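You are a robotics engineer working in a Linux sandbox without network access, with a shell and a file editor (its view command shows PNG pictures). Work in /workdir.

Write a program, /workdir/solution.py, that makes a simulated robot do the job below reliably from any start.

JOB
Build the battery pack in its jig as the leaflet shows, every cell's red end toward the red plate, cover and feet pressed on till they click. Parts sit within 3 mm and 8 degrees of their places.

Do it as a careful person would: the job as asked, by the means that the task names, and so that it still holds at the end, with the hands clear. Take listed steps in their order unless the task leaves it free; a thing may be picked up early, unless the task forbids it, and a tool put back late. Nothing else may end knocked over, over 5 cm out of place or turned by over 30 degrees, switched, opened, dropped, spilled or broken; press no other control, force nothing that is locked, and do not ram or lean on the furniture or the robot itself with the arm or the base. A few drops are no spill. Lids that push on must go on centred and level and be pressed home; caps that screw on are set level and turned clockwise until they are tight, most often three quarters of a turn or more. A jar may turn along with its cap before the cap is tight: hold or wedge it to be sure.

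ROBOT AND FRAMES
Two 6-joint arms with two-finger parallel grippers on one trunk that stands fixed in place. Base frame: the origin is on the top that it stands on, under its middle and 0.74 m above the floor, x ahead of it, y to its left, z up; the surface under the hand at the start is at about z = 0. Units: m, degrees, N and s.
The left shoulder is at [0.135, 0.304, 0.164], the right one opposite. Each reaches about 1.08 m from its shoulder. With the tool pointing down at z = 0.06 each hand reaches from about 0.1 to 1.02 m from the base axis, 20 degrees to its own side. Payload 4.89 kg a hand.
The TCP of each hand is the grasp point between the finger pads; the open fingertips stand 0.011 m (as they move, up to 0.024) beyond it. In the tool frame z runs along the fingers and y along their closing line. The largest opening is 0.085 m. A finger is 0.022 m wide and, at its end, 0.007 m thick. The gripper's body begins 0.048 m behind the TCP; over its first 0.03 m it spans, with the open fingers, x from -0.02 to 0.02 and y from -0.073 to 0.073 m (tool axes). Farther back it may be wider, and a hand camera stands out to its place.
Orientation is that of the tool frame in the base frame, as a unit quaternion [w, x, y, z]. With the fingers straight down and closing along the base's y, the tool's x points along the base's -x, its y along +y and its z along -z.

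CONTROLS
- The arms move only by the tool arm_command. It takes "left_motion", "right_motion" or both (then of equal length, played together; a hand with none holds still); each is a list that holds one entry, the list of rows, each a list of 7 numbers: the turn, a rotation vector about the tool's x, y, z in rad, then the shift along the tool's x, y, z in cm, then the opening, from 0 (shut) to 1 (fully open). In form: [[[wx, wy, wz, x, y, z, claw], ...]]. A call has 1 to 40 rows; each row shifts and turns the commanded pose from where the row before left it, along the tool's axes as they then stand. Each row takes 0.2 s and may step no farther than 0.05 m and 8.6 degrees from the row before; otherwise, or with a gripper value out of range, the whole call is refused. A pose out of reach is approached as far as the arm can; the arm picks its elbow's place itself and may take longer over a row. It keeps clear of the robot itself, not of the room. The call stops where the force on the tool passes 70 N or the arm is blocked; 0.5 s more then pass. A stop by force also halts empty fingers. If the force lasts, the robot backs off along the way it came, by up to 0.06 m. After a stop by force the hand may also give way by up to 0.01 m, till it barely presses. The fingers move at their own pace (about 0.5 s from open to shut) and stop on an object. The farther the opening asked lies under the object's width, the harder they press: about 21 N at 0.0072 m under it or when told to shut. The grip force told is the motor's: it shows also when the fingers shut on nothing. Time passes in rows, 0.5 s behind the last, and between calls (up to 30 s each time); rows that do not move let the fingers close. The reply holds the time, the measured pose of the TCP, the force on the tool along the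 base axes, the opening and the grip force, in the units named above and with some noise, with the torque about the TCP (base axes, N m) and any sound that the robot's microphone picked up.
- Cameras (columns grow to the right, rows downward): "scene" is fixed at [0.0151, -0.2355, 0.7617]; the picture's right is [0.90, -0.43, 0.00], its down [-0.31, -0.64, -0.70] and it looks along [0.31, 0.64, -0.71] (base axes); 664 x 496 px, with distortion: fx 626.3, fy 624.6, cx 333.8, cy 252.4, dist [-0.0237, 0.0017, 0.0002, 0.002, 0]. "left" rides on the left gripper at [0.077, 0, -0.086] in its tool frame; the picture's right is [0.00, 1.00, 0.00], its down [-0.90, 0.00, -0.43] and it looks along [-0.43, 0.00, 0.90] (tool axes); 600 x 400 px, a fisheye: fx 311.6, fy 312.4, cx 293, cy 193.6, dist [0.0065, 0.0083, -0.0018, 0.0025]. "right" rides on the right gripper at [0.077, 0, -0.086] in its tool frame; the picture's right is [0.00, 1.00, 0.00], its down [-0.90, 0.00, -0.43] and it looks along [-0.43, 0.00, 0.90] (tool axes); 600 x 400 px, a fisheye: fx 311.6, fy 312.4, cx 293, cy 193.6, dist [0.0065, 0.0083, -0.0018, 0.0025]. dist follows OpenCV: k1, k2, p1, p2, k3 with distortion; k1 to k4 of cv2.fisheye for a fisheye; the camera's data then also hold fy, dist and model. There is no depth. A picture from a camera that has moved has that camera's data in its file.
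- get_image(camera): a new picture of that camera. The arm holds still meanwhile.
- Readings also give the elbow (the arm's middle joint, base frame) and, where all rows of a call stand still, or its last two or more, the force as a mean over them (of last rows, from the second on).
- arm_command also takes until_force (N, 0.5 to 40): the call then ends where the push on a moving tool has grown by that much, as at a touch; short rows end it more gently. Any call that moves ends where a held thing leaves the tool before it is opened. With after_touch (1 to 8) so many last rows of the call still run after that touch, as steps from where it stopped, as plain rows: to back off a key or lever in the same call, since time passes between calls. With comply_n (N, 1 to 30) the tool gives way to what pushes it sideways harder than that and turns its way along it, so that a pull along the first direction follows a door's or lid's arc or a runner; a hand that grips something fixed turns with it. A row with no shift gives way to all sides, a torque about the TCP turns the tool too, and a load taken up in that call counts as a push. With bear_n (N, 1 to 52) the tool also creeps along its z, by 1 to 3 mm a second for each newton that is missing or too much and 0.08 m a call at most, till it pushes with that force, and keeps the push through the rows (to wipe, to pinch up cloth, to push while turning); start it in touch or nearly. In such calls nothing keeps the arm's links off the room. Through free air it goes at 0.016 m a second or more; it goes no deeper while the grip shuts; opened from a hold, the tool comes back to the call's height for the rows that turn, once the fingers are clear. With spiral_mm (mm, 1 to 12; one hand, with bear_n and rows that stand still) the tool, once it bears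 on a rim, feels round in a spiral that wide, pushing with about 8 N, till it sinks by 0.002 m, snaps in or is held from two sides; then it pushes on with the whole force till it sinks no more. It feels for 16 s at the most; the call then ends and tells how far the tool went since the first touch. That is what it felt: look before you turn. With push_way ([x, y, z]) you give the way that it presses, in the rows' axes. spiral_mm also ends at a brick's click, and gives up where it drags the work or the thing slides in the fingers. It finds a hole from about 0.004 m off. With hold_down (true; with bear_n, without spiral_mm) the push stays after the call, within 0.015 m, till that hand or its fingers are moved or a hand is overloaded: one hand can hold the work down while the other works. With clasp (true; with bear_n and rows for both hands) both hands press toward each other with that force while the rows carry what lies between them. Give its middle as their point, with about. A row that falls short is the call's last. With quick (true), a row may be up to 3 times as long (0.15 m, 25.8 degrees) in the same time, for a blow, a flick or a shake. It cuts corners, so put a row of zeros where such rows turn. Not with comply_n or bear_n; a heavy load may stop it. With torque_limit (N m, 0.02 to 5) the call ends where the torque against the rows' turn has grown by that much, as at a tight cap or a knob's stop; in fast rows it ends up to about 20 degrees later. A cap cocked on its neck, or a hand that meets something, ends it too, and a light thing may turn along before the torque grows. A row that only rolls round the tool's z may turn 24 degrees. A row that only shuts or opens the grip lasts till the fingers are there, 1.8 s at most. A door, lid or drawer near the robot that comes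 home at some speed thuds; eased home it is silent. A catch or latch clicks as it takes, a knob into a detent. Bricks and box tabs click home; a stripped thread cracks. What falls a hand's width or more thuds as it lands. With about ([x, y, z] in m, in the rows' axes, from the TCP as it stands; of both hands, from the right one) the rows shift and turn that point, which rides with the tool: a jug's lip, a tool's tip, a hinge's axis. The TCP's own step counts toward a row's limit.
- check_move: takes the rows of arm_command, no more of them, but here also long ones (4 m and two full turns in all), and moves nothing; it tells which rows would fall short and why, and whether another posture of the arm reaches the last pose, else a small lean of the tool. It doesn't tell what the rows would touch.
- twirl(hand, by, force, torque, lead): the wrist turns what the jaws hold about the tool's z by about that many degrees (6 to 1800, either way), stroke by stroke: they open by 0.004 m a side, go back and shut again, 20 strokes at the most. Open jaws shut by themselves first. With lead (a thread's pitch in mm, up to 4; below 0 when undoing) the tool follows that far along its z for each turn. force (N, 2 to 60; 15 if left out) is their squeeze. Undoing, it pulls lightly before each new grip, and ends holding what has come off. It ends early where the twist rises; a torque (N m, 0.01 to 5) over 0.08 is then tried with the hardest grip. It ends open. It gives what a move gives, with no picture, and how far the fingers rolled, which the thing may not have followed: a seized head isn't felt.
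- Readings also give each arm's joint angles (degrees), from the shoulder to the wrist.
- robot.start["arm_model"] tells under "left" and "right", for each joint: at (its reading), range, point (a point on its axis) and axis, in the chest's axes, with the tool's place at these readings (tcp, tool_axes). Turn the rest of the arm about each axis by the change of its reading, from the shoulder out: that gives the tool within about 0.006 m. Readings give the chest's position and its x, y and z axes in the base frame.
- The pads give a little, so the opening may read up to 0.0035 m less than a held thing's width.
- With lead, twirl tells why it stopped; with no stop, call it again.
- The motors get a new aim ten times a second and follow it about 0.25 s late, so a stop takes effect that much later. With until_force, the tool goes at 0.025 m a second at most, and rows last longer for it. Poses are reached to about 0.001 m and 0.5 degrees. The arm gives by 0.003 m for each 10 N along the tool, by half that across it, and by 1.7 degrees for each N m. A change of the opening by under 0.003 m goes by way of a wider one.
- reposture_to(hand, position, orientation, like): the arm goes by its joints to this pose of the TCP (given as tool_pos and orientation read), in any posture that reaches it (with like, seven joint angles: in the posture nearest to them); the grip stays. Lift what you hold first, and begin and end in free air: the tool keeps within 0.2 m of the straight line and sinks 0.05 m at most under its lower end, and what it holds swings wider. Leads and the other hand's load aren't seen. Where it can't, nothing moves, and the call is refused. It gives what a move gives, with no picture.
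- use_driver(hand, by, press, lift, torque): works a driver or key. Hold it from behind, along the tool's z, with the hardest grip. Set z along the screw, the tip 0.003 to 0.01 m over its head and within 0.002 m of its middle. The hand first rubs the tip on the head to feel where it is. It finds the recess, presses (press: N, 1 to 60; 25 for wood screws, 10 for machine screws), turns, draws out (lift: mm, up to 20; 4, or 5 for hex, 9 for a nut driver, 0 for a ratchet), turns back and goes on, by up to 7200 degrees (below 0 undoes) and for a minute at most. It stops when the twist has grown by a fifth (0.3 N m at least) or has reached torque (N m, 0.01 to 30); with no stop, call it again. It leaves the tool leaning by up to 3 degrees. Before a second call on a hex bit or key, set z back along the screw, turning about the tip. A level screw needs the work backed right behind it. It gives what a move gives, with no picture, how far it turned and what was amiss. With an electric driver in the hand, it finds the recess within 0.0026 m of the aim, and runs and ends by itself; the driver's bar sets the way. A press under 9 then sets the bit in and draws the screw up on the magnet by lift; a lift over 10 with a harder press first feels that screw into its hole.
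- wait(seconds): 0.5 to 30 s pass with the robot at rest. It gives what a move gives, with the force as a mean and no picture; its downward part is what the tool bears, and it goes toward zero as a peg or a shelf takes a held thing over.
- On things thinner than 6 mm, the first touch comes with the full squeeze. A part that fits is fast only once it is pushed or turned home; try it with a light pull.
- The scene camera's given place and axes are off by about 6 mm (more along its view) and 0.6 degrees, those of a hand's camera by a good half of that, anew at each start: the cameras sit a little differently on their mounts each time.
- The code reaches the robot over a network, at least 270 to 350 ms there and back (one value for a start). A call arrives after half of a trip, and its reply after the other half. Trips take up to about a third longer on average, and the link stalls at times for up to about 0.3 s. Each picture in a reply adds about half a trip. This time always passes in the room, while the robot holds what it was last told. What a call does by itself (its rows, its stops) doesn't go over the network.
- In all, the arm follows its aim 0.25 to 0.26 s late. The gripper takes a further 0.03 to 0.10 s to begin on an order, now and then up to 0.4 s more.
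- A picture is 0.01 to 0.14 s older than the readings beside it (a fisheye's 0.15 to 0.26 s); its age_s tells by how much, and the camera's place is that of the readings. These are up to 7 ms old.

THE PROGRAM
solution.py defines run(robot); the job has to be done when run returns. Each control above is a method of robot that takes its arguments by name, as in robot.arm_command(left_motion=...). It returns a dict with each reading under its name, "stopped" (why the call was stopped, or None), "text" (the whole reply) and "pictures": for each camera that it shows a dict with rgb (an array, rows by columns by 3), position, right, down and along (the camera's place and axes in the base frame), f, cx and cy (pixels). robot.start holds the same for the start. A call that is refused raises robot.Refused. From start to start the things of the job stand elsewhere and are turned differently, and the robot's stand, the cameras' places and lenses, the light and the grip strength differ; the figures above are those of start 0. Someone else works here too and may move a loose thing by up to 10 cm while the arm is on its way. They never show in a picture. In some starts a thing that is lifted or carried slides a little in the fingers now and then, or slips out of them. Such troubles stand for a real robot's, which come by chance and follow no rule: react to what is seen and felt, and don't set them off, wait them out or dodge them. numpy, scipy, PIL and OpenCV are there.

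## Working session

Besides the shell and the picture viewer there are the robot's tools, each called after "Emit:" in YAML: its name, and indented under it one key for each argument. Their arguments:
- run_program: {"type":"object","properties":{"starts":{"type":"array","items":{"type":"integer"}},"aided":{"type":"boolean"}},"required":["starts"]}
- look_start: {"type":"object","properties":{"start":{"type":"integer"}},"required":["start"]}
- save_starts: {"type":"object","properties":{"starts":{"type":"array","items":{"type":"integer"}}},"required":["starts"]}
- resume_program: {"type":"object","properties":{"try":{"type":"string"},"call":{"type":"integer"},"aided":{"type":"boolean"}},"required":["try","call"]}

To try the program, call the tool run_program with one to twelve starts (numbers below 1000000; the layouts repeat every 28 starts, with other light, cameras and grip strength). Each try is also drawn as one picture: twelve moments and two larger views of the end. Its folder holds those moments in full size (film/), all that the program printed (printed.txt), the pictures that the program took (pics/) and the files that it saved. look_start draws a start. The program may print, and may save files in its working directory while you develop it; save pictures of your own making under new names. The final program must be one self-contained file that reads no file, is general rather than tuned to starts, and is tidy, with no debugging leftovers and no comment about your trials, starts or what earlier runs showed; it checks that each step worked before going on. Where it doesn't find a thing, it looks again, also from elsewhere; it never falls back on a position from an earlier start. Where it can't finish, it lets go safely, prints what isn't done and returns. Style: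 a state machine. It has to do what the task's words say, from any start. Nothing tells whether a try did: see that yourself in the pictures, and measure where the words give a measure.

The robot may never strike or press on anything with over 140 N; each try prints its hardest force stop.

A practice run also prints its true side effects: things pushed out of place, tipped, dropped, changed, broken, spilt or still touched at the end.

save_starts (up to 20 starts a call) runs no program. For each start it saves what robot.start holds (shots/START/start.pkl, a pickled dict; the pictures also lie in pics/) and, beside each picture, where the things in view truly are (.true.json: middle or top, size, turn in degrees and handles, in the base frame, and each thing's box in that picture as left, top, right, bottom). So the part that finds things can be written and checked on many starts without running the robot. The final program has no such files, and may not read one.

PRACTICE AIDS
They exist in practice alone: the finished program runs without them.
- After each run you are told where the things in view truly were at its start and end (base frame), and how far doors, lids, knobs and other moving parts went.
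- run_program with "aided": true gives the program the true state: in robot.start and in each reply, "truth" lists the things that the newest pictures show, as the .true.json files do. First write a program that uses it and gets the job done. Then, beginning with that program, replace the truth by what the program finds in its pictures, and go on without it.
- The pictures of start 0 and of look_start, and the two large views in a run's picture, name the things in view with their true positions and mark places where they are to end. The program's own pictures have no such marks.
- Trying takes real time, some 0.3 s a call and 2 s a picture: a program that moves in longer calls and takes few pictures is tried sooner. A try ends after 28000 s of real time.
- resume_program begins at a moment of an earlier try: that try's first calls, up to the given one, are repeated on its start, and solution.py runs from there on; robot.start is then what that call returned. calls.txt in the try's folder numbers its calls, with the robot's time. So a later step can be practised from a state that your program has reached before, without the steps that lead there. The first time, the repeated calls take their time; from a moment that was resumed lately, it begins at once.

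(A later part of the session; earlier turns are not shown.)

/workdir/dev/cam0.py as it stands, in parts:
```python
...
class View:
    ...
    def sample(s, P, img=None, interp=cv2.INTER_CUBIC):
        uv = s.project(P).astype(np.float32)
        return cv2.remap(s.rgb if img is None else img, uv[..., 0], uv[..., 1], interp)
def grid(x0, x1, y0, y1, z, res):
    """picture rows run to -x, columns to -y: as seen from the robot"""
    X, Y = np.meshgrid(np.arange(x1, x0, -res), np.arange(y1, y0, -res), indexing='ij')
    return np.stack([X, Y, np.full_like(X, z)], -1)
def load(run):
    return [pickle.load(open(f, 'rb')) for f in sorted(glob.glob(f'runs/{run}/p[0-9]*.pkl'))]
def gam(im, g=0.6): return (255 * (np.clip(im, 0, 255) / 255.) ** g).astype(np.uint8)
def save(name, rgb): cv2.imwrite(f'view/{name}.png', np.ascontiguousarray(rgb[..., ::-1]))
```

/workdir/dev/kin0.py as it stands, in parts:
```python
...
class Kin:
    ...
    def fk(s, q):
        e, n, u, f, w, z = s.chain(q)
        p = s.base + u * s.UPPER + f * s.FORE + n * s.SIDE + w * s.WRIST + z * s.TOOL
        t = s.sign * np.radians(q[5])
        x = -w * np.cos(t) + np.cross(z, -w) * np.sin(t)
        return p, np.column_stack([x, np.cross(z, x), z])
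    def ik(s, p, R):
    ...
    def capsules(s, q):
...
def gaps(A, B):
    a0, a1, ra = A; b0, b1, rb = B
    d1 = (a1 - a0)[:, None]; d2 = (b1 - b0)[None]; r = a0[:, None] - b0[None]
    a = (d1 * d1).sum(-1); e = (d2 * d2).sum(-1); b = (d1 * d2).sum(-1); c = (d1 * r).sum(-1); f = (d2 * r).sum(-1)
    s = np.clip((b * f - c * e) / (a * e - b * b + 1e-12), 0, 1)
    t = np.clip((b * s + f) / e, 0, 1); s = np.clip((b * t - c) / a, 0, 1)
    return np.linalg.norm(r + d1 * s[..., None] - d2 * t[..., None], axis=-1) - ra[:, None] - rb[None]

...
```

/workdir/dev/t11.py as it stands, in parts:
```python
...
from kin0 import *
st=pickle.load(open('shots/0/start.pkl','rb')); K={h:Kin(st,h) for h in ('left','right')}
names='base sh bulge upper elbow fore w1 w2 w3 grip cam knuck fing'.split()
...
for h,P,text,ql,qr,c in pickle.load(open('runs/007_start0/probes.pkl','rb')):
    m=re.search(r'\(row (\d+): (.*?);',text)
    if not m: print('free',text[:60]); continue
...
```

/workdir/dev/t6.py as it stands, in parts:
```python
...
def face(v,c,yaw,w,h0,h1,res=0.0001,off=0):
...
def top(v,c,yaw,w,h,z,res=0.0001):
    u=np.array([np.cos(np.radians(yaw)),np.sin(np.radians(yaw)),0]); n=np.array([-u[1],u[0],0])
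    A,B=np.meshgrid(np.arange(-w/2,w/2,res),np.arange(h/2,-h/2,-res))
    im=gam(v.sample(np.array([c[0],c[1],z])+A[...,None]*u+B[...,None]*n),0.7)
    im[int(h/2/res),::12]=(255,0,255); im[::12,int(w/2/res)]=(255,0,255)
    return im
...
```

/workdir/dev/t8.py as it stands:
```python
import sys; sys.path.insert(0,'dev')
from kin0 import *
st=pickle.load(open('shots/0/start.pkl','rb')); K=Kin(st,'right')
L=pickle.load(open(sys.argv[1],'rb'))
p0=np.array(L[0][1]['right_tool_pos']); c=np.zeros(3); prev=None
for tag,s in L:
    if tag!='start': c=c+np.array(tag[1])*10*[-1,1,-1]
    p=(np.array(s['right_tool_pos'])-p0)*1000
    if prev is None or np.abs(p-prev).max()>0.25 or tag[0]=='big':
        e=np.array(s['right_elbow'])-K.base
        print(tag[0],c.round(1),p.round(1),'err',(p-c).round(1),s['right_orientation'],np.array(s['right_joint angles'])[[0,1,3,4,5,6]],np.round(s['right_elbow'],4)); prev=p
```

```bash
cd /workdir; python3 - <<'E'
import json,glob,numpy as np
for s in range(28):
    T={}
    for f in glob.glob(f'shots/{s}/pics/*.true.json'):
        for t in json.load(open(f))['things']: T[(t['name'],tuple(t['centre']))]=t
    o=[]
    for (n,c),t in sorted(T.items()):
        if 'plate' in n or 'fuse' in n or 'foot' in n:
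            d=np.array(c[:2])-[0.06,0.42]
            o.append(f"{n.split()[0][:3] if 'foot' not in n else 'ft'} {c[0]:.3f},{c[1]:.3f}"+(f" r{np.hypot(*d):.3f} az{np.degrees(np.arctan2(d[1],d[0])):.0f} yaw{t['yaw']:.0f}" if 'blue' in n else ''))
    print(s,' | '.join(o))
E
python3 dev/t8.py runs/007_start0/log.pkl | cut -c1-150 | head -60
```

```text
0 bla 0.273,0.422 | blu 0.194,0.430 r0.134 az4 yaw-6 | ft 0.395,0.528 | ft 0.497,0.338 | red 0.233,0.426 | whi 0.353,0.414 | yel 0.313,0.418
1 bla 0.337,0.416 | blu 0.261,0.439 r0.202 az5 yaw-17 | ft 0.385,0.314 | ft 0.482,0.477 | red 0.299,0.427 | whi 0.413,0.392 | yel 0.375,0.404
2 bla 0.320,0.421 | blu 0.241,0.436 r0.182 az5 yaw-11 | ft 0.416,0.343 | ft 0.467,0.380 | red 0.281,0.428 | whi 0.398,0.406 | yel 0.359,0.414
3 bla 0.340,0.459 | blu 0.265,0.432 r0.205 az3 yaw20 | ft 0.486,0.502 | ft 0.496,0.376 | red 0.303,0.445 | whi 0.415,0.487 | yel 0.378,0.473
4 bla 0.340,0.409 | blu 0.260,0.417 r0.200 az-1 yaw-5 | ft 0.358,0.519 | ft 0.489,0.440 | red 0.300,0.413 | whi 0.420,0.402 | yel 0.380,0.406
5 bla 0.346,0.442 | blu 0.271,0.414 r0.211 az-2 yaw20 | ft 0.475,0.384 | ft 0.476,0.446 | red 0.308,0.428 | whi 0.421,0.470 | yel 0.383,0.456
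6 bla 0.319,0.465 | blu 0.243,0.489 r0.196 az21 yaw-18 | ft 0.459,0.401 | ft 0.470,0.372 | red 0.281,0.477 | whi 0.396,0.441 | yel 0.358,0.453
7 bla 0.341,0.443 | blu 0.261,0.442 r0.202 az6 yaw1 | ft 0.438,0.512 | ft 0.475,0.406 | red 0.301,0.442 | whi 0.421,0.444 | yel 0.381,0.444
8 bla 0.245,0.430 | blu 0.173,0.395 r0.116 az-12 yaw26 | ft 0.395,0.349 | ft 0.395,0.506 | red 0.209,0.412 | whi 0.317,0.465 | yel 0.281,0.447
9 bla 0.339,0.472 | blu 0.261,0.455 r0.204 az10 yaw12 | ft 0.409,0.388 | ft 0.482,0.474 | red 0.300,0.464 | whi 0.417,0.489 | yel 0.378,0.480
10 bla 0.342,0.459 | blu 0.269,0.426 r0.209 az2 yaw24 | ft 0.498,0.417 | ft 0.513,0.469 | red 0.305,0.442 | whi 0.415,0.492 | yel 0.378,0.475
11 bla 0.305,0.407 | blu 0.225,0.395 r0.167 az-9 yaw9 | ft 0.376,0.501 | ft 0.464,0.409 | red 0.265,0.401 | whi 0.384,0.419 | yel 0.344,0.413
12 bla 0.276,0.658 | blu 0.199,0.679 r0.294 az62 yaw-16 | ft 0.437,0.625 | ft 0.489,0.674 | red 0.237,0.668 | whi 0.353,0.636 | yel 0.314,0.647
13 bla 0.347,0.433 | blu 0.268,0.449 r0.210 az8 yaw-11 | ft 0.356,0.520 | ft 0.455,0.514 | red 0.307,0.441 | whi 0.425,0.418 | yel 0.386,0.426
14 bla 0.235,0.448 | blu 0.161,0.479 r0.117 az30 yaw-23 | ft 0.341,0.320 | ft 0.363,0.525 | red 0.198,0.463 | whi 0.309,0.417 | yel 0.272,0.432
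15 bla 0.242,0.684 | blu 0.162,0.674 r0.274 az68 yaw7 | ft 0.409,0.701 | ft 0.465,0.695 | red 0.202,0.679 | whi 0.321,0.695 | yel 0.281,0.689
16 bla 0.280,0.640 | blu 0.211,0.680 r0.301 az60 yaw-30 | ft 0.412,0.661 | ft 0.426,0.715 | red 0.246,0.660 | whi 0.350,0.600 | yel 0.315,0.620
17 bla 0.329,0.456 | blu 0.260,0.416 r0.200 az-1 yaw30 | ft 0.462,0.376 | ft 0.495,0.412 | red 0.295,0.436 | whi 0.399,0.496 | yel 0.364,0.476
18 bla 0.310,0.453 | blu 0.232,0.473 r0.180 az17 yaw-15 | ft 0.379,0.326 | ft 0.497,0.354 | red 0.271,0.463 | whi 0.387,0.432 | yel 0.348,0.442
19 bla 0.244,0.434 | blu 0.164,0.437 r0.105 az9 yaw-2 | ft 0.371,0.524 | ft 0.444,0.502 | red 0.204,0.435 | whi 0.324,0.431 | yel 0.284,0.432
20 bla 0.273,0.657 | blu 0.196,0.677 r0.291 az62 yaw-14 | ft 0.430,0.699 | ft 0.478,0.654 | red 0.234,0.667 | whi 0.351,0.637 | yel 0.312,0.647
21 bla 0.302,0.445 | blu 0.229,0.412 r0.169 az-3 yaw25 | ft 0.450,0.476 | ft 0.469,0.400 | red 0.266,0.428 | whi 0.375,0.479 | yel 0.338,0.462
22 bla 0.263,0.678 | blu 0.184,0.671 r0.280 az64 yaw5 | ft 0.401,0.721 | ft 0.414,0.673 | red 0.223,0.675 | whi 0.343,0.685 | yel 0.303,0.682
23 bla 0.344,0.432 | blu 0.265,0.419 r0.205 az-0 yaw9 | ft 0.353,0.525 | ft 0.474,0.488 | red 0.305,0.425 | whi 0.423,0.444 | yel 0.384,0.438
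24 bla 0.259,0.455 | blu 0.184,0.427 r0.124 az3 yaw20 | ft 0.388,0.382 | ft 0.398,0.446 | red 0.221,0.441 | whi 0.334,0.483 | yel 0.296,0.469
25 bla 0.333,0.464 | blu 0.255,0.479 r0.204 az17 yaw-11 | ft 0.372,0.335 | ft 0.499,0.493 | red 0.294,0.472 | whi 0.411,0.448 | yel 0.372,0.456
26 bla 0.342,0.449 | blu 0.268,0.480 r0.216 az16 yaw-22 | ft 0.361,0.344 | ft 0.500,0.397 | red 0.305,0.464 | whi 0.416,0.418 | yel 0.379,0.434
27 bla 0.308,0.433 | blu 0.229,0.425 r0.169 az2 yaw6 | ft 0.444,0.447 | ft 0.454,0.492 | red 0.269,0.429 | whi 0.388,0.441 | yel 0.348,0.437
s [0. 0. 0.] [0. 0. 0.] err [0. 0. 0.] [0.0, 0.0, 1.0, 0.0] [ 62.9  31.   90.8 121.8  90.   62.9] [ 0.153  -0.2222  0.5286]
tiny [-0.2  0.   0. ] [ 0.8 -0.5 -0.2] err [ 1.  -0.5 -0.2] [0.0, 0.0, 1.0, 0.0] [ 62.8  31.   90.8 121.8  90.   62.8] [ 0.153  -0.2222  0.5286]
tiny [-0.6  0.   0. ] [ 0.5 -1.5 -0.4] err [ 1.1 -1.5 -0.4] [0.0, 0.0, 1.0, 0.0] [ 62.8  30.9  91.  121.9  90.   62.8] [ 0.1553 -0.2244  0.5285]
tiny [-1.8  0.   0. ] [ 0.  -2.4 -0.4] err [ 1.8 -2.4 -0.4] [0.0, 0.0, 1.0, 0.0] [ 62.8  30.8  91.2 121.9  90.   62.8] [ 0.1502 -0.2256  0.5283]
tiny [-2.  0.  0.] [ 0.  -2.2  0.8] err [ 2.  -2.2  0.8] [0.0, 0.0, 1.0, 0.0] [ 62.8  30.7  91.1 121.8  90.   62.8] [ 0.155  -0.2224  0.5323]
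tiny [-2.2  0.   0. ] [-0.6 -0.9  0.7] err [ 1.6 -0.9  0.7] [0.0, 0.0, 1.0, 0.0] [ 62.9  30.8  90.9 121.7  90.   62.9] [ 0.1534 -0.2233  0.5293]
tiny [-2.4  0.   0. ] [-1.  -1.9  0.6] err [ 1.4 -1.9  0.6] [0.0, 0.0, 1.0, 0.0] [ 62.9  30.7  91.1 121.8  90.   62.9] [ 0.153  -0.226   0.5312]
tiny [-3.  0.  0.] [-1.1 -1.8  1.4] err [ 1.9 -1.8  1.4] [0.0, 0.0, 1.0, 0.0] [ 62.9  30.6  91.1 121.7  90.   62.9] [ 0.1514 -0.2241  0.5275]
tiny [-3.4  0.   0. ] [-1.9 -1.5  0.5] err [ 1.5 -1.5  0.5] [0.0, 0.0, 1.0, 0.0] [ 63.   30.7  91.1 121.8  90.   63. ] [ 0.1552 -0.2243  0.5282]
tiny [-3.6  0.   0. ] [-1.4 -1.6 -0.1] err [ 2.2 -1.6 -0.1] [0.0, 0.0, 1.0, 0.0] [ 62.9  30.8  91.1 121.9  90.   62.9] [ 0.1552 -0.2243  0.5282]
tiny [-3.6  0.   0. ] [-1.5 -1.8 -1.2] err [ 2.1 -1.8 -1.2] [0.0, 0.0, 1.0, 0.0] [ 62.9  30.9  91.2 122.   90.   62.9] [ 0.1552 -0.2243  0.5282]
tiny [-3.4  0.   0. ] [-1.5 -1.7  0. ] err [ 1.9 -1.7  0. ] [0.0, 0.0, 1.0, 0.0] [ 62.9  30.8  91.1 121.9  90.   62.9] [ 0.1552 -0.2243  0.5282]
tiny [-2.6  0.   0. ] [-0.5 -2.2  0.1] err [ 2.1 -2.2  0.1] [0.0, 0.0, 1.0, 0.0] [ 62.8  30.8  91.2 121.9  90.   62.8] [ 0.1552 -0.2243  0.5282]
tiny [-2.2  0.   0. ] [ 0.4 -2.5  0.9] err [ 2.6 -2.5  0.9] [0.0, 0.0, 1.0, 0.0] [ 62.7  30.7  91.1 121.8  90.   62.7] [ 0.1545 -0.226   0.5284]
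tiny [-2.  0.  0.] [-0.7 -2.1  0.9] err [ 1.3 -2.1  0.9] [0.0, 0.0, 1.0, 0.0] [ 62.8  30.7  91.1 121.8  90.   62.8] [ 0.1495 -0.2218  0.5292]
tiny [-1.8  0.   0. ] [ 0.  -1.  -0.3] err [ 1.8 -1.  -0.3] [0.0, 0.0, 1.0, 0.0] [ 62.8  30.9  90.9 121.8  90.   62.8] [ 0.1528 -0.2236  0.5278]
tiny [-1.4  0.   0. ] [ 0.5 -2.1  0.1] err [ 1.9 -2.1  0.1] [0.0, 0.0, 1.0, 0.0] [ 62.7  30.8  91.1 121.9  90.   62.7] [ 0.1525 -0.2245  0.5273]
tiny [-1.2  0.   0. ] [ 0.2 -1.8  0.6] err [ 1.4 -1.8  0.6] [0.0, 0.0, 1.0, 0.0] [ 62.8  30.7  91.1 121.8  90.   62.8] [ 0.1525 -0.2245  0.5273]
tiny [-1.  0.  0.] [ 0.7 -0.9  0.5] err [ 1.7 -0.9  0.5] [0.0, 0.0, 1.0, 0.0] [ 62.8  30.9  90.9 121.7  90.   62.8] [ 0.1506 -0.22    0.5315]
tiny [-0.8  0.   0. ] [ 1.1 -1.2  0. ] err [ 1.9 -1.2  0. ] [0.0, 0.0, 1.0, 0.0] [ 62.7  30.9  90.9 121.8  90.   62.7] [ 0.1506 -0.22    0.5315]
tiny [-0.4  0.   0. ] [ 0.6 -2.2 -0.2] err [ 1.  -2.2 -0.2] [0.0, 0.0, 1.0, 0.0] [ 62.7  30.8  91.1 121.9  90.   62.7] [ 0.1525 -0.2233  0.5279]
tiny [0. 0. 0.] [ 2.  -1.9  0.1] err [ 2.  -1.9  0.1] [0.0, 0.0, 1.0, 0.0] [ 62.6  30.9  91.  121.8  90.   62.6] [ 0.1544 -0.2244  0.5323]
tiny [0.  0.2 0. ] [ 0.8 -1.1  0.1] err [ 0.8 -1.3  0.1] [0.0, 0.0, 1.0, 0.0] [ 62.8  30.9  90.9 121.8  90.   62.7] [ 0.1544 -0.2244  0.5323]
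tiny [0.  0.4 0. ] [ 2.3 -0.6 -0.3] err [ 2.3 -1.  -0.3] [0.0, 0.0, 1.0, 0.0] [ 62.6  31.   90.8 121.8  90.   62.6] [ 0.1528 -0.2235  0.528 ]
tiny [0.  1.4 0. ] [ 3.4 -0.3 -0.2] err [ 3.4 -1.7 -0.2] [0.0, 0.0, 1.0, 0.0] [ 62.6  31.1  90.6 121.7  90.   62.6] [ 0.1568 -0.2227  0.5255]
tiny [0.  1.6 0. ] [2. 0. 0.] err [ 2.  -1.6  0. ] [0.0, 0.0, 1.0, 0.0] [ 62.7  31.1  90.6 121.7  90.   62.7] [ 0.1539 -0.2208  0.5292]
tiny [0.  2.2 0. ] [ 1.4  1.4 -0.2] err [ 1.4 -0.8 -0.2] [0.0, 0.0, 1.0, 0.0] [ 62.8  31.2  90.4 121.6  90.   62.8] [ 0.1565 -0.2198  0.528 ]
tiny [0.  2.8 0. ] [ 2.5  0.8 -0.2] err [ 2.5 -2.  -0.2] [0.0, 0.0, 1.0, 0.0] [ 62.7  31.2  90.4 121.6  90.   62.7] [ 0.1568 -0.22    0.5275]
tiny [0.  3.6 0. ] [1.6 1.4 0. ] err [ 1.6 -2.2  0. ] [0.0, 0.0, 1.0, 0.0] [ 62.8  31.2  90.4 121.6  90.   62.8] [ 0.1541 -0.2209  0.5274]
tiny [0.  3.8 0. ] [2.1 2.3 1. ] err [ 2.1 -1.5  1. ] [0.0, 0.0, 1.0, 0.0] [ 62.8  31.3  90.2 121.4  90.   62.8] [ 0.1535 -0.2215  0.5277]
tiny [0.  3.8 0. ] [ 1.9  2.5 -0.4] err [ 1.9 -1.3 -0.4] [0.0, 0.0, 1.0, 0.0] [ 62.8  31.3  90.2 121.6  90.   62.8] [ 0.1529 -0.2197  0.5272]
tiny [0. 3. 0.] [ 2.5  1.5 -0.2] err [ 2.5 -1.5 -0.2] [0.0, 0.0, 1.0, 0.0] [ 62.7  31.3  90.4 121.6  90.   62.7] [ 0.1562 -0.2202  0.5239]
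tiny [0.  2.8 0. ] [2.5 0.7 0.6] err [ 2.5 -2.1  0.6] [0.0, 0.0, 1.0, 0.0] [ 62.7  31.1  90.5 121.6  90.   62.7] [ 0.1501 -0.2219  0.5281]
tiny [0.  2.6 0. ] [1.5 1.3 0.7] err [ 1.5 -1.3  0.7] [0.0, 0.0, 1.0, 0.0] [ 62.8  31.1  90.4 121.6  90.   62.8] [ 0.1568 -0.2192  0.5279]
tiny [0.  2.2 0. ] [2.6 0.6 0.5] err [ 2.6 -1.6  0.5] [0.0, 0.0, 1.0, 0.0] [ 62.7  31.1  90.5 121.6  90.   62.7] [ 0.1554 -0.2195  0.5259]
tiny [0.  1.8 0. ] [ 1.8 -0.4  0.6] err [ 1.8 -2.2  0.6] [0.0, 0.0, 1.0, 0.0] [ 62.7  31.   90.7 121.7  90.   62.7] [ 0.155  -0.2221  0.5301]
tiny [0.  1.2 0. ] [2.4 0.9 0.6] err [ 2.4 -0.3  0.6] [0.0, 0.0, 1.0, 0.0] [ 62.7  31.1  90.4 121.6  90.   62.7] [ 0.157  -0.2196  0.5262]
tiny [0. 1. 0.] [ 2.3 -0.4  0.4] err [ 2.3 -1.4  0.4] [0.0, 0.0, 1.0, 0.0] [ 62.7  31.   90.7 121.7  90.   62.7] [ 0.1538 -0.222   0.528 ]
tiny [0.  0.4 0. ] [ 3.  -0.8  0.5] err [ 3.  -1.2  0.5] [0.0, 0.0, 1.0, 0.0] [ 62.6  31.   90.7 121.7  90.   62.6] [ 0.1538 -0.222   0.528 ]
tiny [0.  0.2 0. ] [ 1.9 -1.3 -0.2] err [ 1.9 -1.5 -0.2] [0.0, 0.0, 1.0, 0.0] [ 62.7  30.9  90.9 121.8  90.   62.7] [ 0.1519 -0.2237  0.5299]
tiny [ 0.  -0.  -0.4] [ 2.1 -1.3 -1.1] err [ 2.1 -1.3 -0.7] [0.0, 0.0, 1.0, 0.0] [ 62.7  31.   90.9 121.9  90.   62.7] [ 0.1542 -0.2238  0.528 ]
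tiny [ 0.  -0.  -0.8] [ 0.5 -1.9 -0.9] err [ 0.5 -1.9 -0.1] [0.0, 0.0, 1.0, 0.0] [ 62.7  30.9  91.1 122.   90.   62.7] [ 0.1532 -0.2241  0.5299]
tiny [ 0. -0. -1.] [ 1.8 -2.1 -1.4] err [ 1.8 -2.1 -0.4] [0.0, 0.0, 1.0, 0.0] [ 62.6  30.9  91.1 122.   90.   62.6] [ 0.1532 -0.2241  0.5299]
tiny [ 0.  -0.  -1.4] [ 1.9 -1.1 -1.2] err [ 1.9 -1.1  0.2] [0.0, 0.0, 1.0, 0.0] [ 62.7  31.   90.9 121.9  90.   62.7] [ 0.1563 -0.222   0.5301]
tiny [ 0.  -0.  -2.6] [ 2.  -1.2 -2.1] err [ 2.  -1.2  0.5] [0.0, 0.0, 1.0, 0.0] [ 62.7  31.1  91.  122.1  90.   62.7] [ 0.1542 -0.2197  0.5304]
tiny [ 0. -0. -3.] [ 2.  -1.2 -3.2] err [ 2.  -1.2 -0.2] [0.0, 0.0, 1.0, 0.0] [ 62.7  31.2  91.1 122.2  90.   62.7] [ 0.1569 -0.2223  0.5263]
tiny [ 0. -0. -4.] [ 1.1 -0.8 -3.3] err [ 1.1 -0.8  0.7] [0.0, 0.0, 1.0, 0.0] [ 62.7  31.2  91.  122.2  90.   62.7] [ 0.1528 -0.2213  0.5318]
tiny [ 0.  -0.  -3.8] [ 2.  -1.3 -3.4] err [ 2.  -1.3  0.4] [0.0, 0.0, 1.0, 0.0] [ 62.6  31.2  91.1 122.2  90.   62.6] [ 0.1528 -0.2213  0.5318]
tiny [ 0.  -0.  -3.4] [ 1.7 -2.2 -3.4] err [ 1.7 -2.2  0. ] [0.0, 0.0, 1.0, 0.0] [ 62.6  31.   91.3 122.3  90.   62.6] [ 0.1534 -0.2209  0.5283]
tiny [ 0. -0. -3.] [ 1.6 -2.2 -2.4] err [ 1.6 -2.2  0.6] [0.0, 0.0, 1.0, 0.0] [ 62.6  31.   91.2 122.2  90.   62.6] [ 0.1539 -0.2251  0.5263]
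tiny [ 0.  -0.  -2.6] [ 2.  -1.3 -2.2] err [ 2.  -1.3  0.4] [0.0, 0.0, 1.0, 0.0] [ 62.7  31.1  91.  122.1  90.   62.6] [ 0.1555 -0.2202  0.5285]
tiny [ 0.  -0.  -2.4] [ 1.1 -0.9 -2.3] err [ 1.1 -0.9  0.1] [0.0, 0.0, 1.0, 0.0] [ 62.7  31.1  91.  122.1  90.   62.7] [ 0.1509 -0.2217  0.5248]
tiny [ 0.  -0.  -2.2] [ 2.2 -1.4 -1.5] err [ 2.2 -1.4  0.7] [0.0, 0.0, 1.0, 0.0] [ 62.6  31.   91.  122.   90.   62.6] [ 0.1509 -0.2217  0.5248]
tiny [ 0. -0. -2.] [ 1.1 -1.  -1.5] err [ 1.1 -1.   0.5] [0.0, 0.0, 1.0, 0.0] [ 62.8  31.   90.9 122.   90.   62.7] [ 0.1509 -0.2217  0.5248]
tiny [ 0.  -0.  -1.4] [ 2.2 -1.6 -1.6] err [ 2.2 -1.6 -0.2] [0.0, 0.0, 1.0, 0.0] [ 62.6  31.   91.  122.   90.   62.6] [ 0.1509 -0.2217  0.5248]
tiny [ 0.  -0.  -0.8] [ 1.7 -2.4 -0.8] err [ 1.7 -2.4  0. ] [0.0, 0.0, 1.0, 0.0] [ 62.6  30.8  91.1 122.   90.   62.6] [ 0.1549 -0.2248  0.5306]
tiny [ 0.  -0.  -0.6] [ 2.  -1.4 -0.7] err [ 2.  -1.4 -0.1] [0.0, 0.0, 1.0, 0.0] [ 62.6  31.   90.9 121.9  90.   62.6] [ 0.1555 -0.2254  0.5284]
tiny [ 0.  -0.  -0.2] [ 1.9 -1.3  0.2] err [ 1.9 -1.3  0.4] [0.0, 0.0, 1.0, 0.0] [ 62.7  30.9  90.9 121.8  90.   62.6] [ 0.1514 -0.2205  0.5303]
tiny [ 0. -0.  0.] [ 2.6 -0.3  0.3] err [ 2.6 -0.3  0.3] [0.0, 0.0, 1.0, 0.0] [ 62.7  31.   90.7 121.7  90.   62.7] [ 0.1558 -0.2227  0.5257]
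force [-0.2 -0.   0. ] [ 2.5 -1.5 -0.1] err [ 2.7 -1.5 -0.1] [0.0, 0.0, 1.0, 0.0] [ 62.6  30.9  90.9 121.8  90.   62.6] [ 0.1552 -0.2213  0.5268]
```

```bash
cd /workdir; python3 - <<'E'
import cv2,numpy as np
ims=[cv2.resize(cv2.imread(f'shots/{s}/pics/000_{"left" if s not in (12,15,16,20) else "left"}.png'),(360,240),interpolation=cv2.INTER_AREA) for s in range(25)]
cv2.imwrite('view/a.png',np.vstack([np.hstack(ims[i:i+5]) for i in range(0,25,5)]))
E
```

```text
(no output)
```

View /workdir/view/a.png

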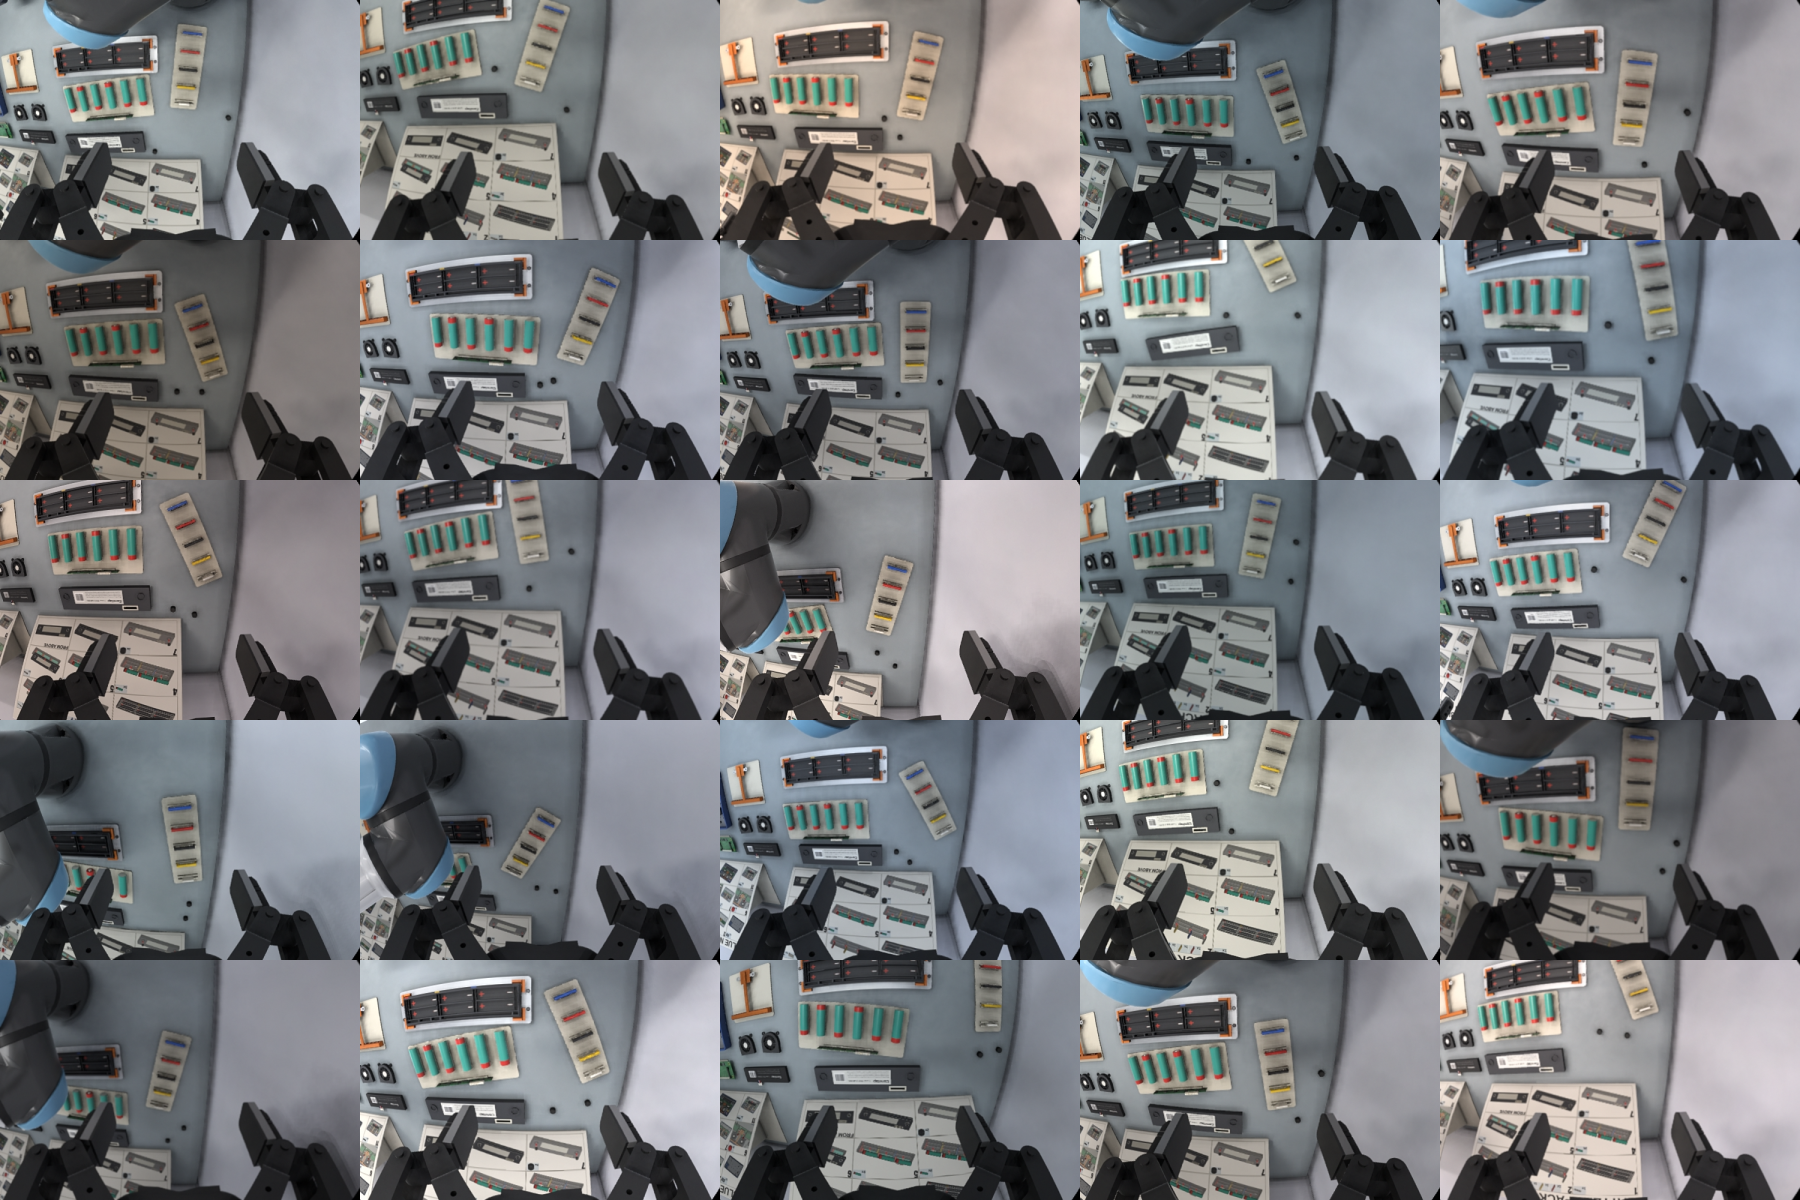

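```bash
cd /workdir; cat > dev/t12.py <<'E'
import sys; sys.path.insert(0,'dev')
from kin0 import *
from scipy.optimize import least_squares
st=pickle.load(open('shots/0/start.pkl','rb')); K={h:Kin(st,h) for h in ('left','right')}
names='base sh bulge upper elbow fore w1 w2 w3 grip cam kn1 kn2 f1 f2 f3 f4'.split()
def tip(w): return np.sqrt(0.0575**2-(w/2-0.0057)**2)-0.0331
def caps(k,q,w):
    a,b,r=k.capsules(q); p,R=k.fk(q); T=lambda x,y,z:p+R@[x,y,z]; t=tip(w)
    c=[(T(0,s*0.045,-0.075),T(0,s*(w/2+0.014),t-0.05),0.018) for s in(1,-1)]+[(T(x,s*(w/2+0.004),t-0.04),T(x,s*(w/2+0.004),t-0.004),0.005) for s in(1,-1) for x in(0.007,-0.007)]
    return np.r_[a[:11],[x[0] for x in c]],np.r_[b[:11],[x[1] for x in c]],np.r_[r[:11],[x[2] for x in c]]
N=17; own=np.array([[a>=5 and b<=(5 if a>=9 else 3 if a>=6 else 2) for b in range(N)] for a in range(N)])
data=[]
for f in('006','007'):
  for e in pickle.load(open(f'runs/{f}_start0/probes.pkl','rb')):
    h,P,text,ql,qr=e[:5]; w=(e[5] if len(e)>5 else 1)*0.085
    m=re.search(r'\(row (\d+): (.*?);',text)
    if not m or 'meet' not in m.group(2): continue
    i=int(m.group(1))
    if i<3: continue
    q=K[h].ik((P[i][0]+P[i-1][0])/2,P[i][1])
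    if q is None: continue
    A=caps(K[h],q,w)
    G=gaps(A,caps(K['left'],ql,0.085)) if h=='right' else np.where(own,gaps(A,A),1)
    data.append((h,G,m.group(2)[-9:],q,f))
from collections import defaultdict
def rep(d):
    res=defaultdict(list)
    for h,G,t,q,f in data:
        G=G-d[:,None]-d[None]; a,b=np.unravel_index(G.argmin(),G.shape); res[(h[0],f,t,names[a],names[b])].append(round(G.min()*1000))
    for k,v in sorted(res.items()): print(k,sorted(v))
rep(np.zeros(N))
ex=lambda x:np.r_[x[:11],x[11],x[11],[x[12]]*4]
def f(x):
    d=ex(x); return np.r_[[(G-d[:,None]-d[None]).min() for _,G,*_ in data],0.3*(x-0.012)]
s=least_squares(f,np.full(13,0.012),loss='soft_l1',f_scale=0.003,x_scale=0.01); print(dict(zip(names,(s.x*1000).round(1)))); rep(ex(s.x))
E
python3 dev/t12.py
```

```text
('l', '006', "ot's body", 'cam', 'bulge') [5, 6, 6, 7, 7, 9, 9, 9, 10, 10, 10, 11, 12, 13, 13, 13, 19, 19, 21, 25, 31, 34]
('l', '006', "ot's body", 'kn1', 'bulge') [23, 28, 35]
('l', '006', "ot's body", 'kn2', 'bulge') [2, 16, 20, 22, 25, 25, 26, 26, 27, 27, 27, 28, 31, 32, 37]
('l', '006', "ot's body", 'w1', 'sh') [32, 32, 33, 34, 34, 35, 36, 36, 36, 37, 37, 37, 37, 37, 37, 37, 37, 38, 38, 38, 38, 38, 38, 38, 38, 38, 39, 39, 39, 39, 39, 40, 40, 40, 40, 42]
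('l', '006', "ot's body", 'w2', 'upper') [30, 31, 32, 35, 35, 36, 37, 37, 38]
('r', '006', "ot's body", 'f1', 'base') [24]
('r', '006', "ot's body", 'f2', 'base') [16, 25]
('r', '006', "ot's body", 'grip', 'sh') [24]
('r', '006', "ot's body", 'kn1', 'base') [14, 19, 25, 26, 30, 34]
('r', '006', "ot's body", 'kn1', 'sh') [17]
('r', '006', 'other arm', 'cam', 'bulge') [-2, 4, 9, 12, 14, 14, 15, 15, 18]
('r', '006', 'other arm', 'cam', 'sh') [-3, -2, 6, 6, 14, 15, 15, 16, 16]
('r', '006', 'other arm', 'grip', 'bulge') [14, 25, 25, 28, 29, 31, 31, 33, 34, 37]
('r', '006', 'other arm', 'grip', 'sh') [31]
('r', '006', 'other arm', 'kn1', 'bulge') [8, 22, 28, 30, 30]
('r', '006', 'other arm', 'kn1', 'sh') [20, 21, 21, 24]
('r', '006', 'other arm', 'kn2', 'bulge') [24]
('r', '007', "ot's body", 'cam', 'sh') [23]
('r', '007', "ot's body", 'f1', 'base') [14, 14, 16, 19, 19, 19, 19, 21, 22, 23, 26, 26, 27, 27, 28, 29, 31, 31]
('r', '007', "ot's body", 'f2', 'base') [14, 15, 17, 17, 17, 17, 18, 18, 19, 19, 19, 20, 21, 21, 22, 23, 24, 24, 25, 25, 27, 28, 29]
('r', '007', "ot's body", 'f3', 'base') [16, 18, 19, 24]
('r', '007', "ot's body", 'f4', 'base') [19, 21, 22, 23, 24, 25, 26, 26, 27, 28, 28]
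('r', '007', "ot's body", 'kn1', 'base') [23, 25, 26, 28, 30, 31, 31, 32, 32, 34]
('r', '007', "ot's body", 'kn1', 'sh') [16, 18, 22, 23, 23, 25, 27, 27, 29]
('r', '007', 'other arm', 'cam', 'bulge') [14]
('r', '007', 'other arm', 'cam', 'sh') [7, 8, 9, 10, 10, 11, 12, 12, 12, 13, 13, 13, 13, 14, 14, 15, 15, 15, 15, 16, 16, 17, 17, 18, 18, 20]
('r', '007', 'other arm', 'f2', 'base') [19, 26, 33]
('r', '007', 'other arm', 'f4', 'base') [22, 25]
('r', '007', 'other arm', 'grip', 'sh') [28, 29, 30, 31, 32, 33, 34, 34, 34, 34, 35, 36, 36, 36]
('r', '007', 'other arm', 'kn1', 'sh') [11, 16, 19, 23, 27]
{'base': np.float64(16.9), 'sh': np.float64(11.1), 'bulge': np.float64(10.3), 'upper': np.float64(12.0), 'elbow': np.float64(12.0), 'fore': np.float64(12.0), 'w1': np.float64(26.3), 'w2': np.float64(12.0), 'w3': np.float64(12.0), 'grip': np.float64(20.9), 'cam': np.float64(1.4), 'kn1': np.float64(12.1), 'kn2': np.float64(4.8)}
('l', '006', "ot's body", 'cam', 'bulge') [-6, -6, -6, -5, -4, -3, -3, -3, -2, -2, -2, -1, 0, 1, 1, 2, 7, 7]
('l', '006', "ot's body", 'kn1', 'bulge') [0, 6, 7]
('l', '006', "ot's body", 'kn2', 'bulge') [-20, -7, -3, 0, 2, 3, 4, 4, 5, 8, 10, 14]
('l', '006', "ot's body", 'w1', 'sh') [-6, -5, -5, -5, -4, -3, -3, -3, -3, -2, -2, -2, -1, -1, -1, -1, -1, -1, -1, 0, 0, 0, 0, 0, 0, 0, 0, 0, 0, 0, 0, 1, 1, 1, 1, 1, 1, 1, 1, 1, 1, 2, 2, 2, 2, 2, 3, 3, 3, 3, 5, 8]
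('r', '006', "ot's body", 'f2', 'base') [4]
('r', '006', "ot's body", 'grip', 'sh') [-8]
('r', '006', "ot's body", 'kn1', 'base') [-15, -11, -10, -4, -3, 1, 2, 5]
('r', '006', "ot's body", 'kn1', 'sh') [-6]
('r', '006', 'other arm', 'cam', 'bulge') [-14, -7, -3, 1, 2, 3, 3, 7]
('r', '006', 'other arm', 'cam', 'sh') [-15, -14, -7, -6, 2, 3, 3, 3]
('r', '006', 'other arm', 'grip', 'bulge') [-17, -6, -6, -4, -2, -1, 0, 2, 3, 6]
('r', '006', 'other arm', 'grip', 'sh') [-2, -1, 1]
('r', '006', 'other arm', 'kn1', 'bulge') [-14, -4, 0, 6, 7]
('r', '006', 'other arm', 'kn1', 'sh') [-3, -2, -2, 1]
('r', '006', 'other arm', 'kn2', 'bulge') [2]
('r', '007', "ot's body", 'f1', 'base') [-8, -8, -6, -3, -3, -3, -2, 0, 2, 4, 4, 4, 6, 7, 9, 9]
('r', '007', "ot's body", 'f2', 'base') [-7, -6, -5, -5, -5, -4, -4, -4, -3, -2, -2, -1, -1, 1, 1, 2, 3, 3, 4, 5, 8]
('r', '007', "ot's body", 'f3', 'base') [-6, -3, -3, 2]
('r', '007', "ot's body", 'f4', 'base') [-3, -1, 0, 2, 3, 4, 5, 5, 6, 6]
('r', '007', "ot's body", 'kn1', 'base') [-6, -6, -3, -3, -3, -1, -1, 0, 1, 1, 2, 2, 2, 3, 3, 4, 5, 5, 7]
('r', '007', "ot's body", 'kn1', 'sh') [-8, -5, -1, 0, 2]
('r', '007', "ot's body", 'kn2', 'base') [0]
('r', '007', 'other arm', 'cam', 'bulge') [2]
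('r', '007', 'other arm', 'cam', 'sh') [-5, -5, -3, -3, -2, -1, -1, -1, 0, 0, 1, 1, 1, 1, 1, 2, 3, 3, 3, 3, 4, 4, 4, 5, 6, 7]
('r', '007', 'other arm', 'f2', 'base') [-2]
('r', '007', 'other arm', 'grip', 'sh') [-4, -3, -2, -1, 0, 0, 0, 1, 1, 2, 2, 2, 2, 3, 4, 4, 4]
('r', '007', 'other arm', 'kn1', 'base') [0, 2]
('r', '007', 'other arm', 'kn1', 'sh') [-12, -7, -4, 0]
```

```bash
cd /workdir; cat > dev/t13.py <<'E'
import sys,json; sys.path.insert(0,'dev')
from cam0 import *
from collections import defaultdict
R=defaultdict(list)
for s in range(28):
    st=pickle.load(open(f'shots/{s}/start.pkl','rb')); v=View(st['pictures']['left']); im=v.rgb.astype(np.float32)+4
    T=json.load(open(f'shots/{s}/pics/000_left.true.json'))['things']
    jy=0.42 if s in(12,15,16,20,22) else 0.22
    tb=np.median(v.sample(grid(0.3,0.5,jy+0.12,jy+0.32,0,0.004),im).reshape(-1,3),0)
    med=np.median(im.reshape(-1,3),0)
    def feat(c): c=c/tb; return np.stack([c.mean(-1),np.log(c[...,0]/c[...,1]),np.log(c[...,2]/c[...,1])],-1)
    R['median'].append(feat(med)); R['tb'].append([tb.mean(),np.log(tb[0]/tb[1]),np.log(tb[2]/tb[1])])
    for t in T:
        if 'box' not in t: continue
        n=t['name']; c=np.array(t['centre']); z=t['foot_top_z'][1]-0.002
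        def best(c,w,r=0.007,k=6):
            f=feat(v.sample(grid(c[0]-r,c[0]+r,c[1]-r,c[1]+r,z,0.001),im,cv2.INTER_LINEAR).reshape(-1,3)+1e-3); return f[np.argsort(-(f@w))[k:k+10]].mean(0)
        u=np.array([np.cos(np.radians(t['yaw'])),np.sin(np.radians(t['yaw'])),0])
        if n.startswith('blue c'): R[n].append(best(c,[0,0,1]))
        if n.startswith('red c'): R[n].append(best(c,[0,1,0])); R['rack'].append(best(c+u*0.02,[1,0,0],0.004,25))
        if n.startswith('yellow c'): R[n].append(best(c,[0,0,-1]))
        if n.startswith('black c') or 'pack foot' in n: R[n].append(best(c,[-1,0,0]))
        if 'fuse' in n: R[n].append(best(c,[1,0,0]))
        if 'teal' in n: R[n].append(best(c,[0,-1,0],k=60)); R['redend'].append(max(best(c+u*0.028,[0,1,0]),best(c-u*0.028,[0,1,0]),key=lambda f:f[1]))
        if 'protection' in n: R[n].append(best(c,[0,-1,0])); R['conn'].append(best(c-u*0.035,[1,0,0]))
        if 'pack cover' in n: z=0.013; R['label'].append(best(c+u*0.01,[1,0,0],k=40)); R['cover'].append(best(c+u*0.09,[-1,0,0],k=60))
    z=0.02; R['orange'].append(best([0.271,jy+0.12],[0,0,-1]))
for k,f in R.items():
    f=np.array(f); f=f[np.isfinite(f).all(1)]; print(f'{k:24s}',len(f),*[np.percentile(f[:,i],[5,50,95]).round(2) for i in range(3)])
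E
python3 dev/t13.py 2>/dev/null; python3 - <<'E'
import sys; sys.path.insert(0,'/workdir/dev')
import os; os.chdir('/workdir')
from t6 import *
r1=np.hstack([cv2.resize(gam(V[i].rgb[y:y+100,x:x+150],0.8),None,fx=4,fy=4,interpolation=cv2.INTER_CUBIC) for i,x,y in((28,175,70),(28,170,215),(29,220,100))])
r2=np.hstack([cv2.resize(gam(V[i].rgb[y:y+130,x:x+150],0.8),None,fx=4,fy=4,interpolation=cv2.INTER_CUBIC) for i,x,y in((26,215,115),(26,380,135),(27,220,120))])
save('a',np.vstack([r1,r2]))
E
```

```text
median                   28 [0.94 0.99 1.11] [-0.    0.02  0.03] [-0.03 -0.01  0.01]
tb                       28 [105.74 135.9  162.33] [-0.11 -0.05  0.02] [-0.03  0.03  0.07]
black contact plate      28 [0.24 0.32 0.42] [0.05 0.08 0.12] [-0.09 -0.05 -0.03]
blue contact plate       28 [0.   0.63 0.75] [-0.32 -0.27  0.07] [-0.02  0.55  0.58]
yellow contact plate     28 [0.75 0.96 1.11] [0.21 0.23 0.25] [-1.18 -1.04 -0.89]
red contact plate        28 [0.2  0.62 0.74] [0.35 1.02 1.11] [-0.11 -0.08 -0.04]
rack                     28 [0.9  1.   1.21] [0.08 0.08 0.09] [-0.11 -0.1  -0.09]
green protection board   28 [0.26 0.41 0.84] [-0.33 -0.2   0.01] [-0.37 -0.22  0.  ]
conn                     28 [1.01 1.5  1.62] [0.04 0.08 0.09] [-0.11 -0.09 -0.04]
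white thermal fuse       28 [1.34 1.48 1.6 ] [0.05 0.07 0.08] [-0.07 -0.06 -0.05]
teal lithium cell        158 [0.66 0.85 1.02] [-0.76 -0.71 -0.55] [-0.13 -0.11 -0.09]
redend                   158 [0.61 0.72 0.84] [0.93 1.12 1.22] [-0.11 -0.09 -0.06]
label                    28 [0.32 1.47 1.6 ] [0.03 0.05 0.07] [-0.05 -0.03  0.01]
cover                    28 [0.41 0.46 0.55] [0.02 0.03 0.04] [0.01 0.03 0.04]
pack foot                56 [0.14 0.25 0.35] [-0.02  0.03  0.07] [-0.04 -0.01  0.03]
orange                   28 [0.42 0.62 0.77] [0.53 0.6  0.7 ] [-0.81 -0.57 -0.45]
```

View /workdir/view/a.png

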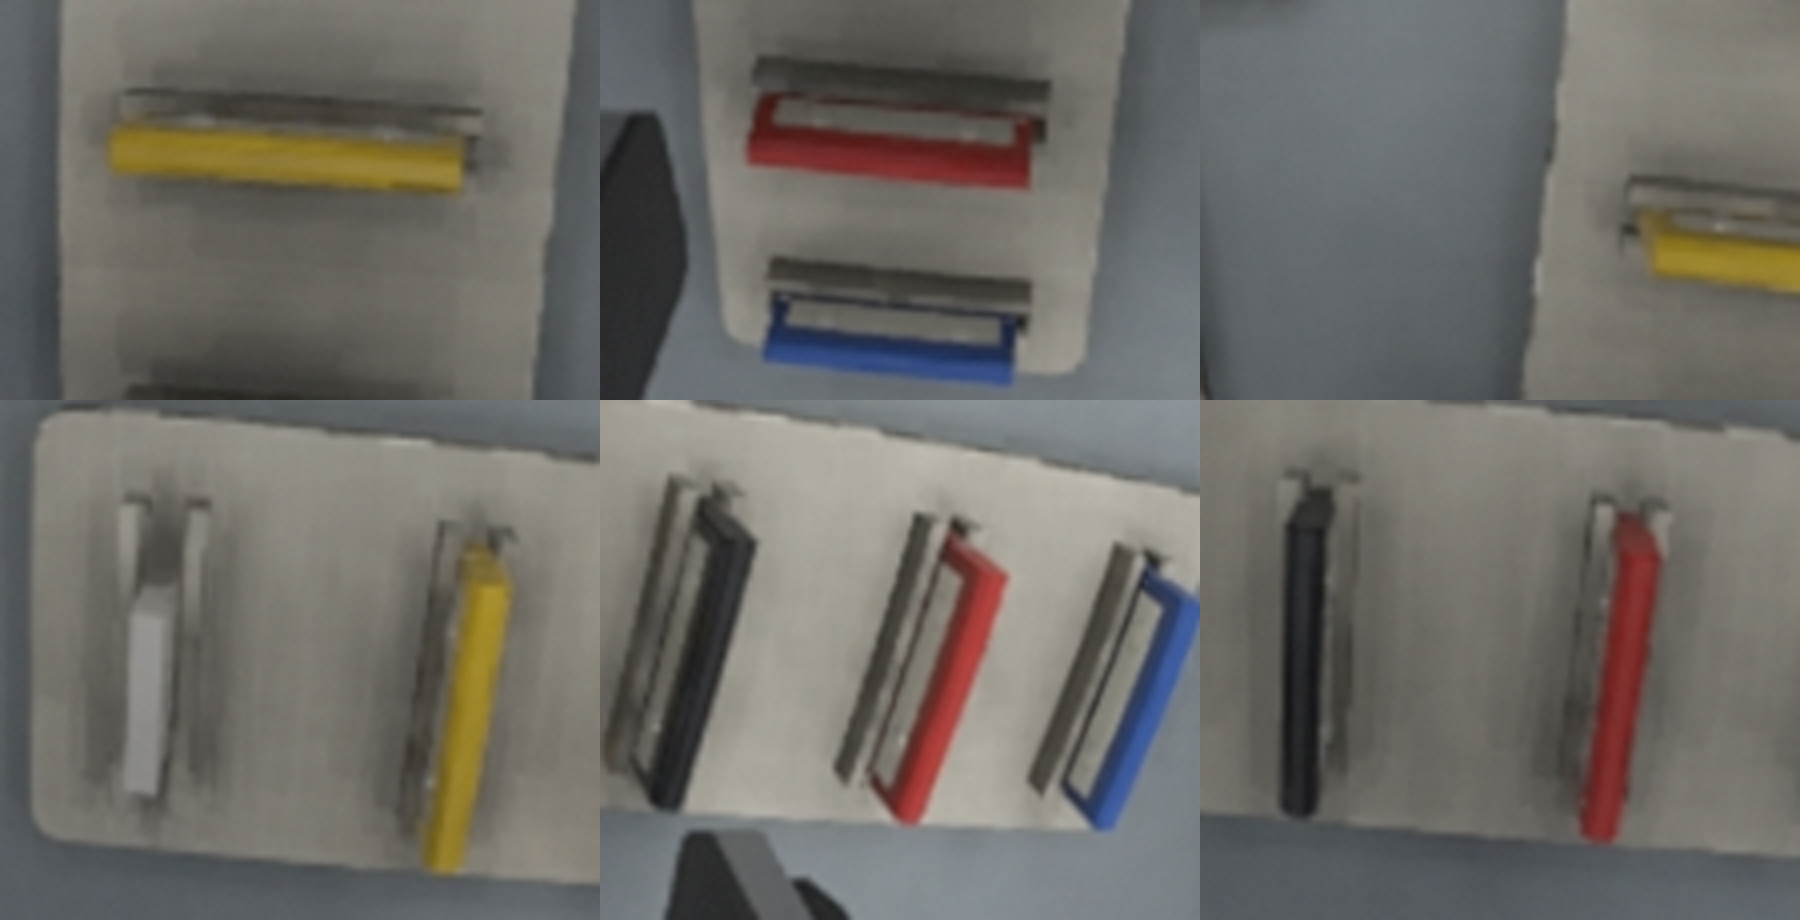

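```bash
cd /workdir; cat > dev/t14.py <<'E'
import sys; sys.path.insert(0,'dev')
from t6 import *
rows=[]
for z in (0.012,0.016,0.020):
    rows.append(np.hstack([top(V[i],(0.2396,0.22015+0.118),0,0.1,0.06,z,res=0.00022) for i in (2,5,28,26)]))
rows.append(np.hstack([face(V[i],(0.2396+0.036,0.22015+0.115),90,0.1,0,0.03,res=0.00022) for i in (28,2,5,26)]))
r=np.hstack([face(V[26],(0.233,0.426),84,0.05,0,0.028,off=-0.002,res=0.00011),face(V[28],(0.233,0.426),84,0.05,0,0.028,off=-0.002,res=0.00011),face(V[28],(0.194,0.43),84,0.05,0,0.028,off=-0.002,res=0.00011),face(V[26],(0.194,0.43),84,0.05,0,0.028,off=-0.002,res=0.00011)])
W=min(x.shape[1] for x in rows+[r]); save('a',np.vstack([x[:,:W] for x in rows+[r]]))
E
python3 dev/t14.py
```

```text
(no output)
```

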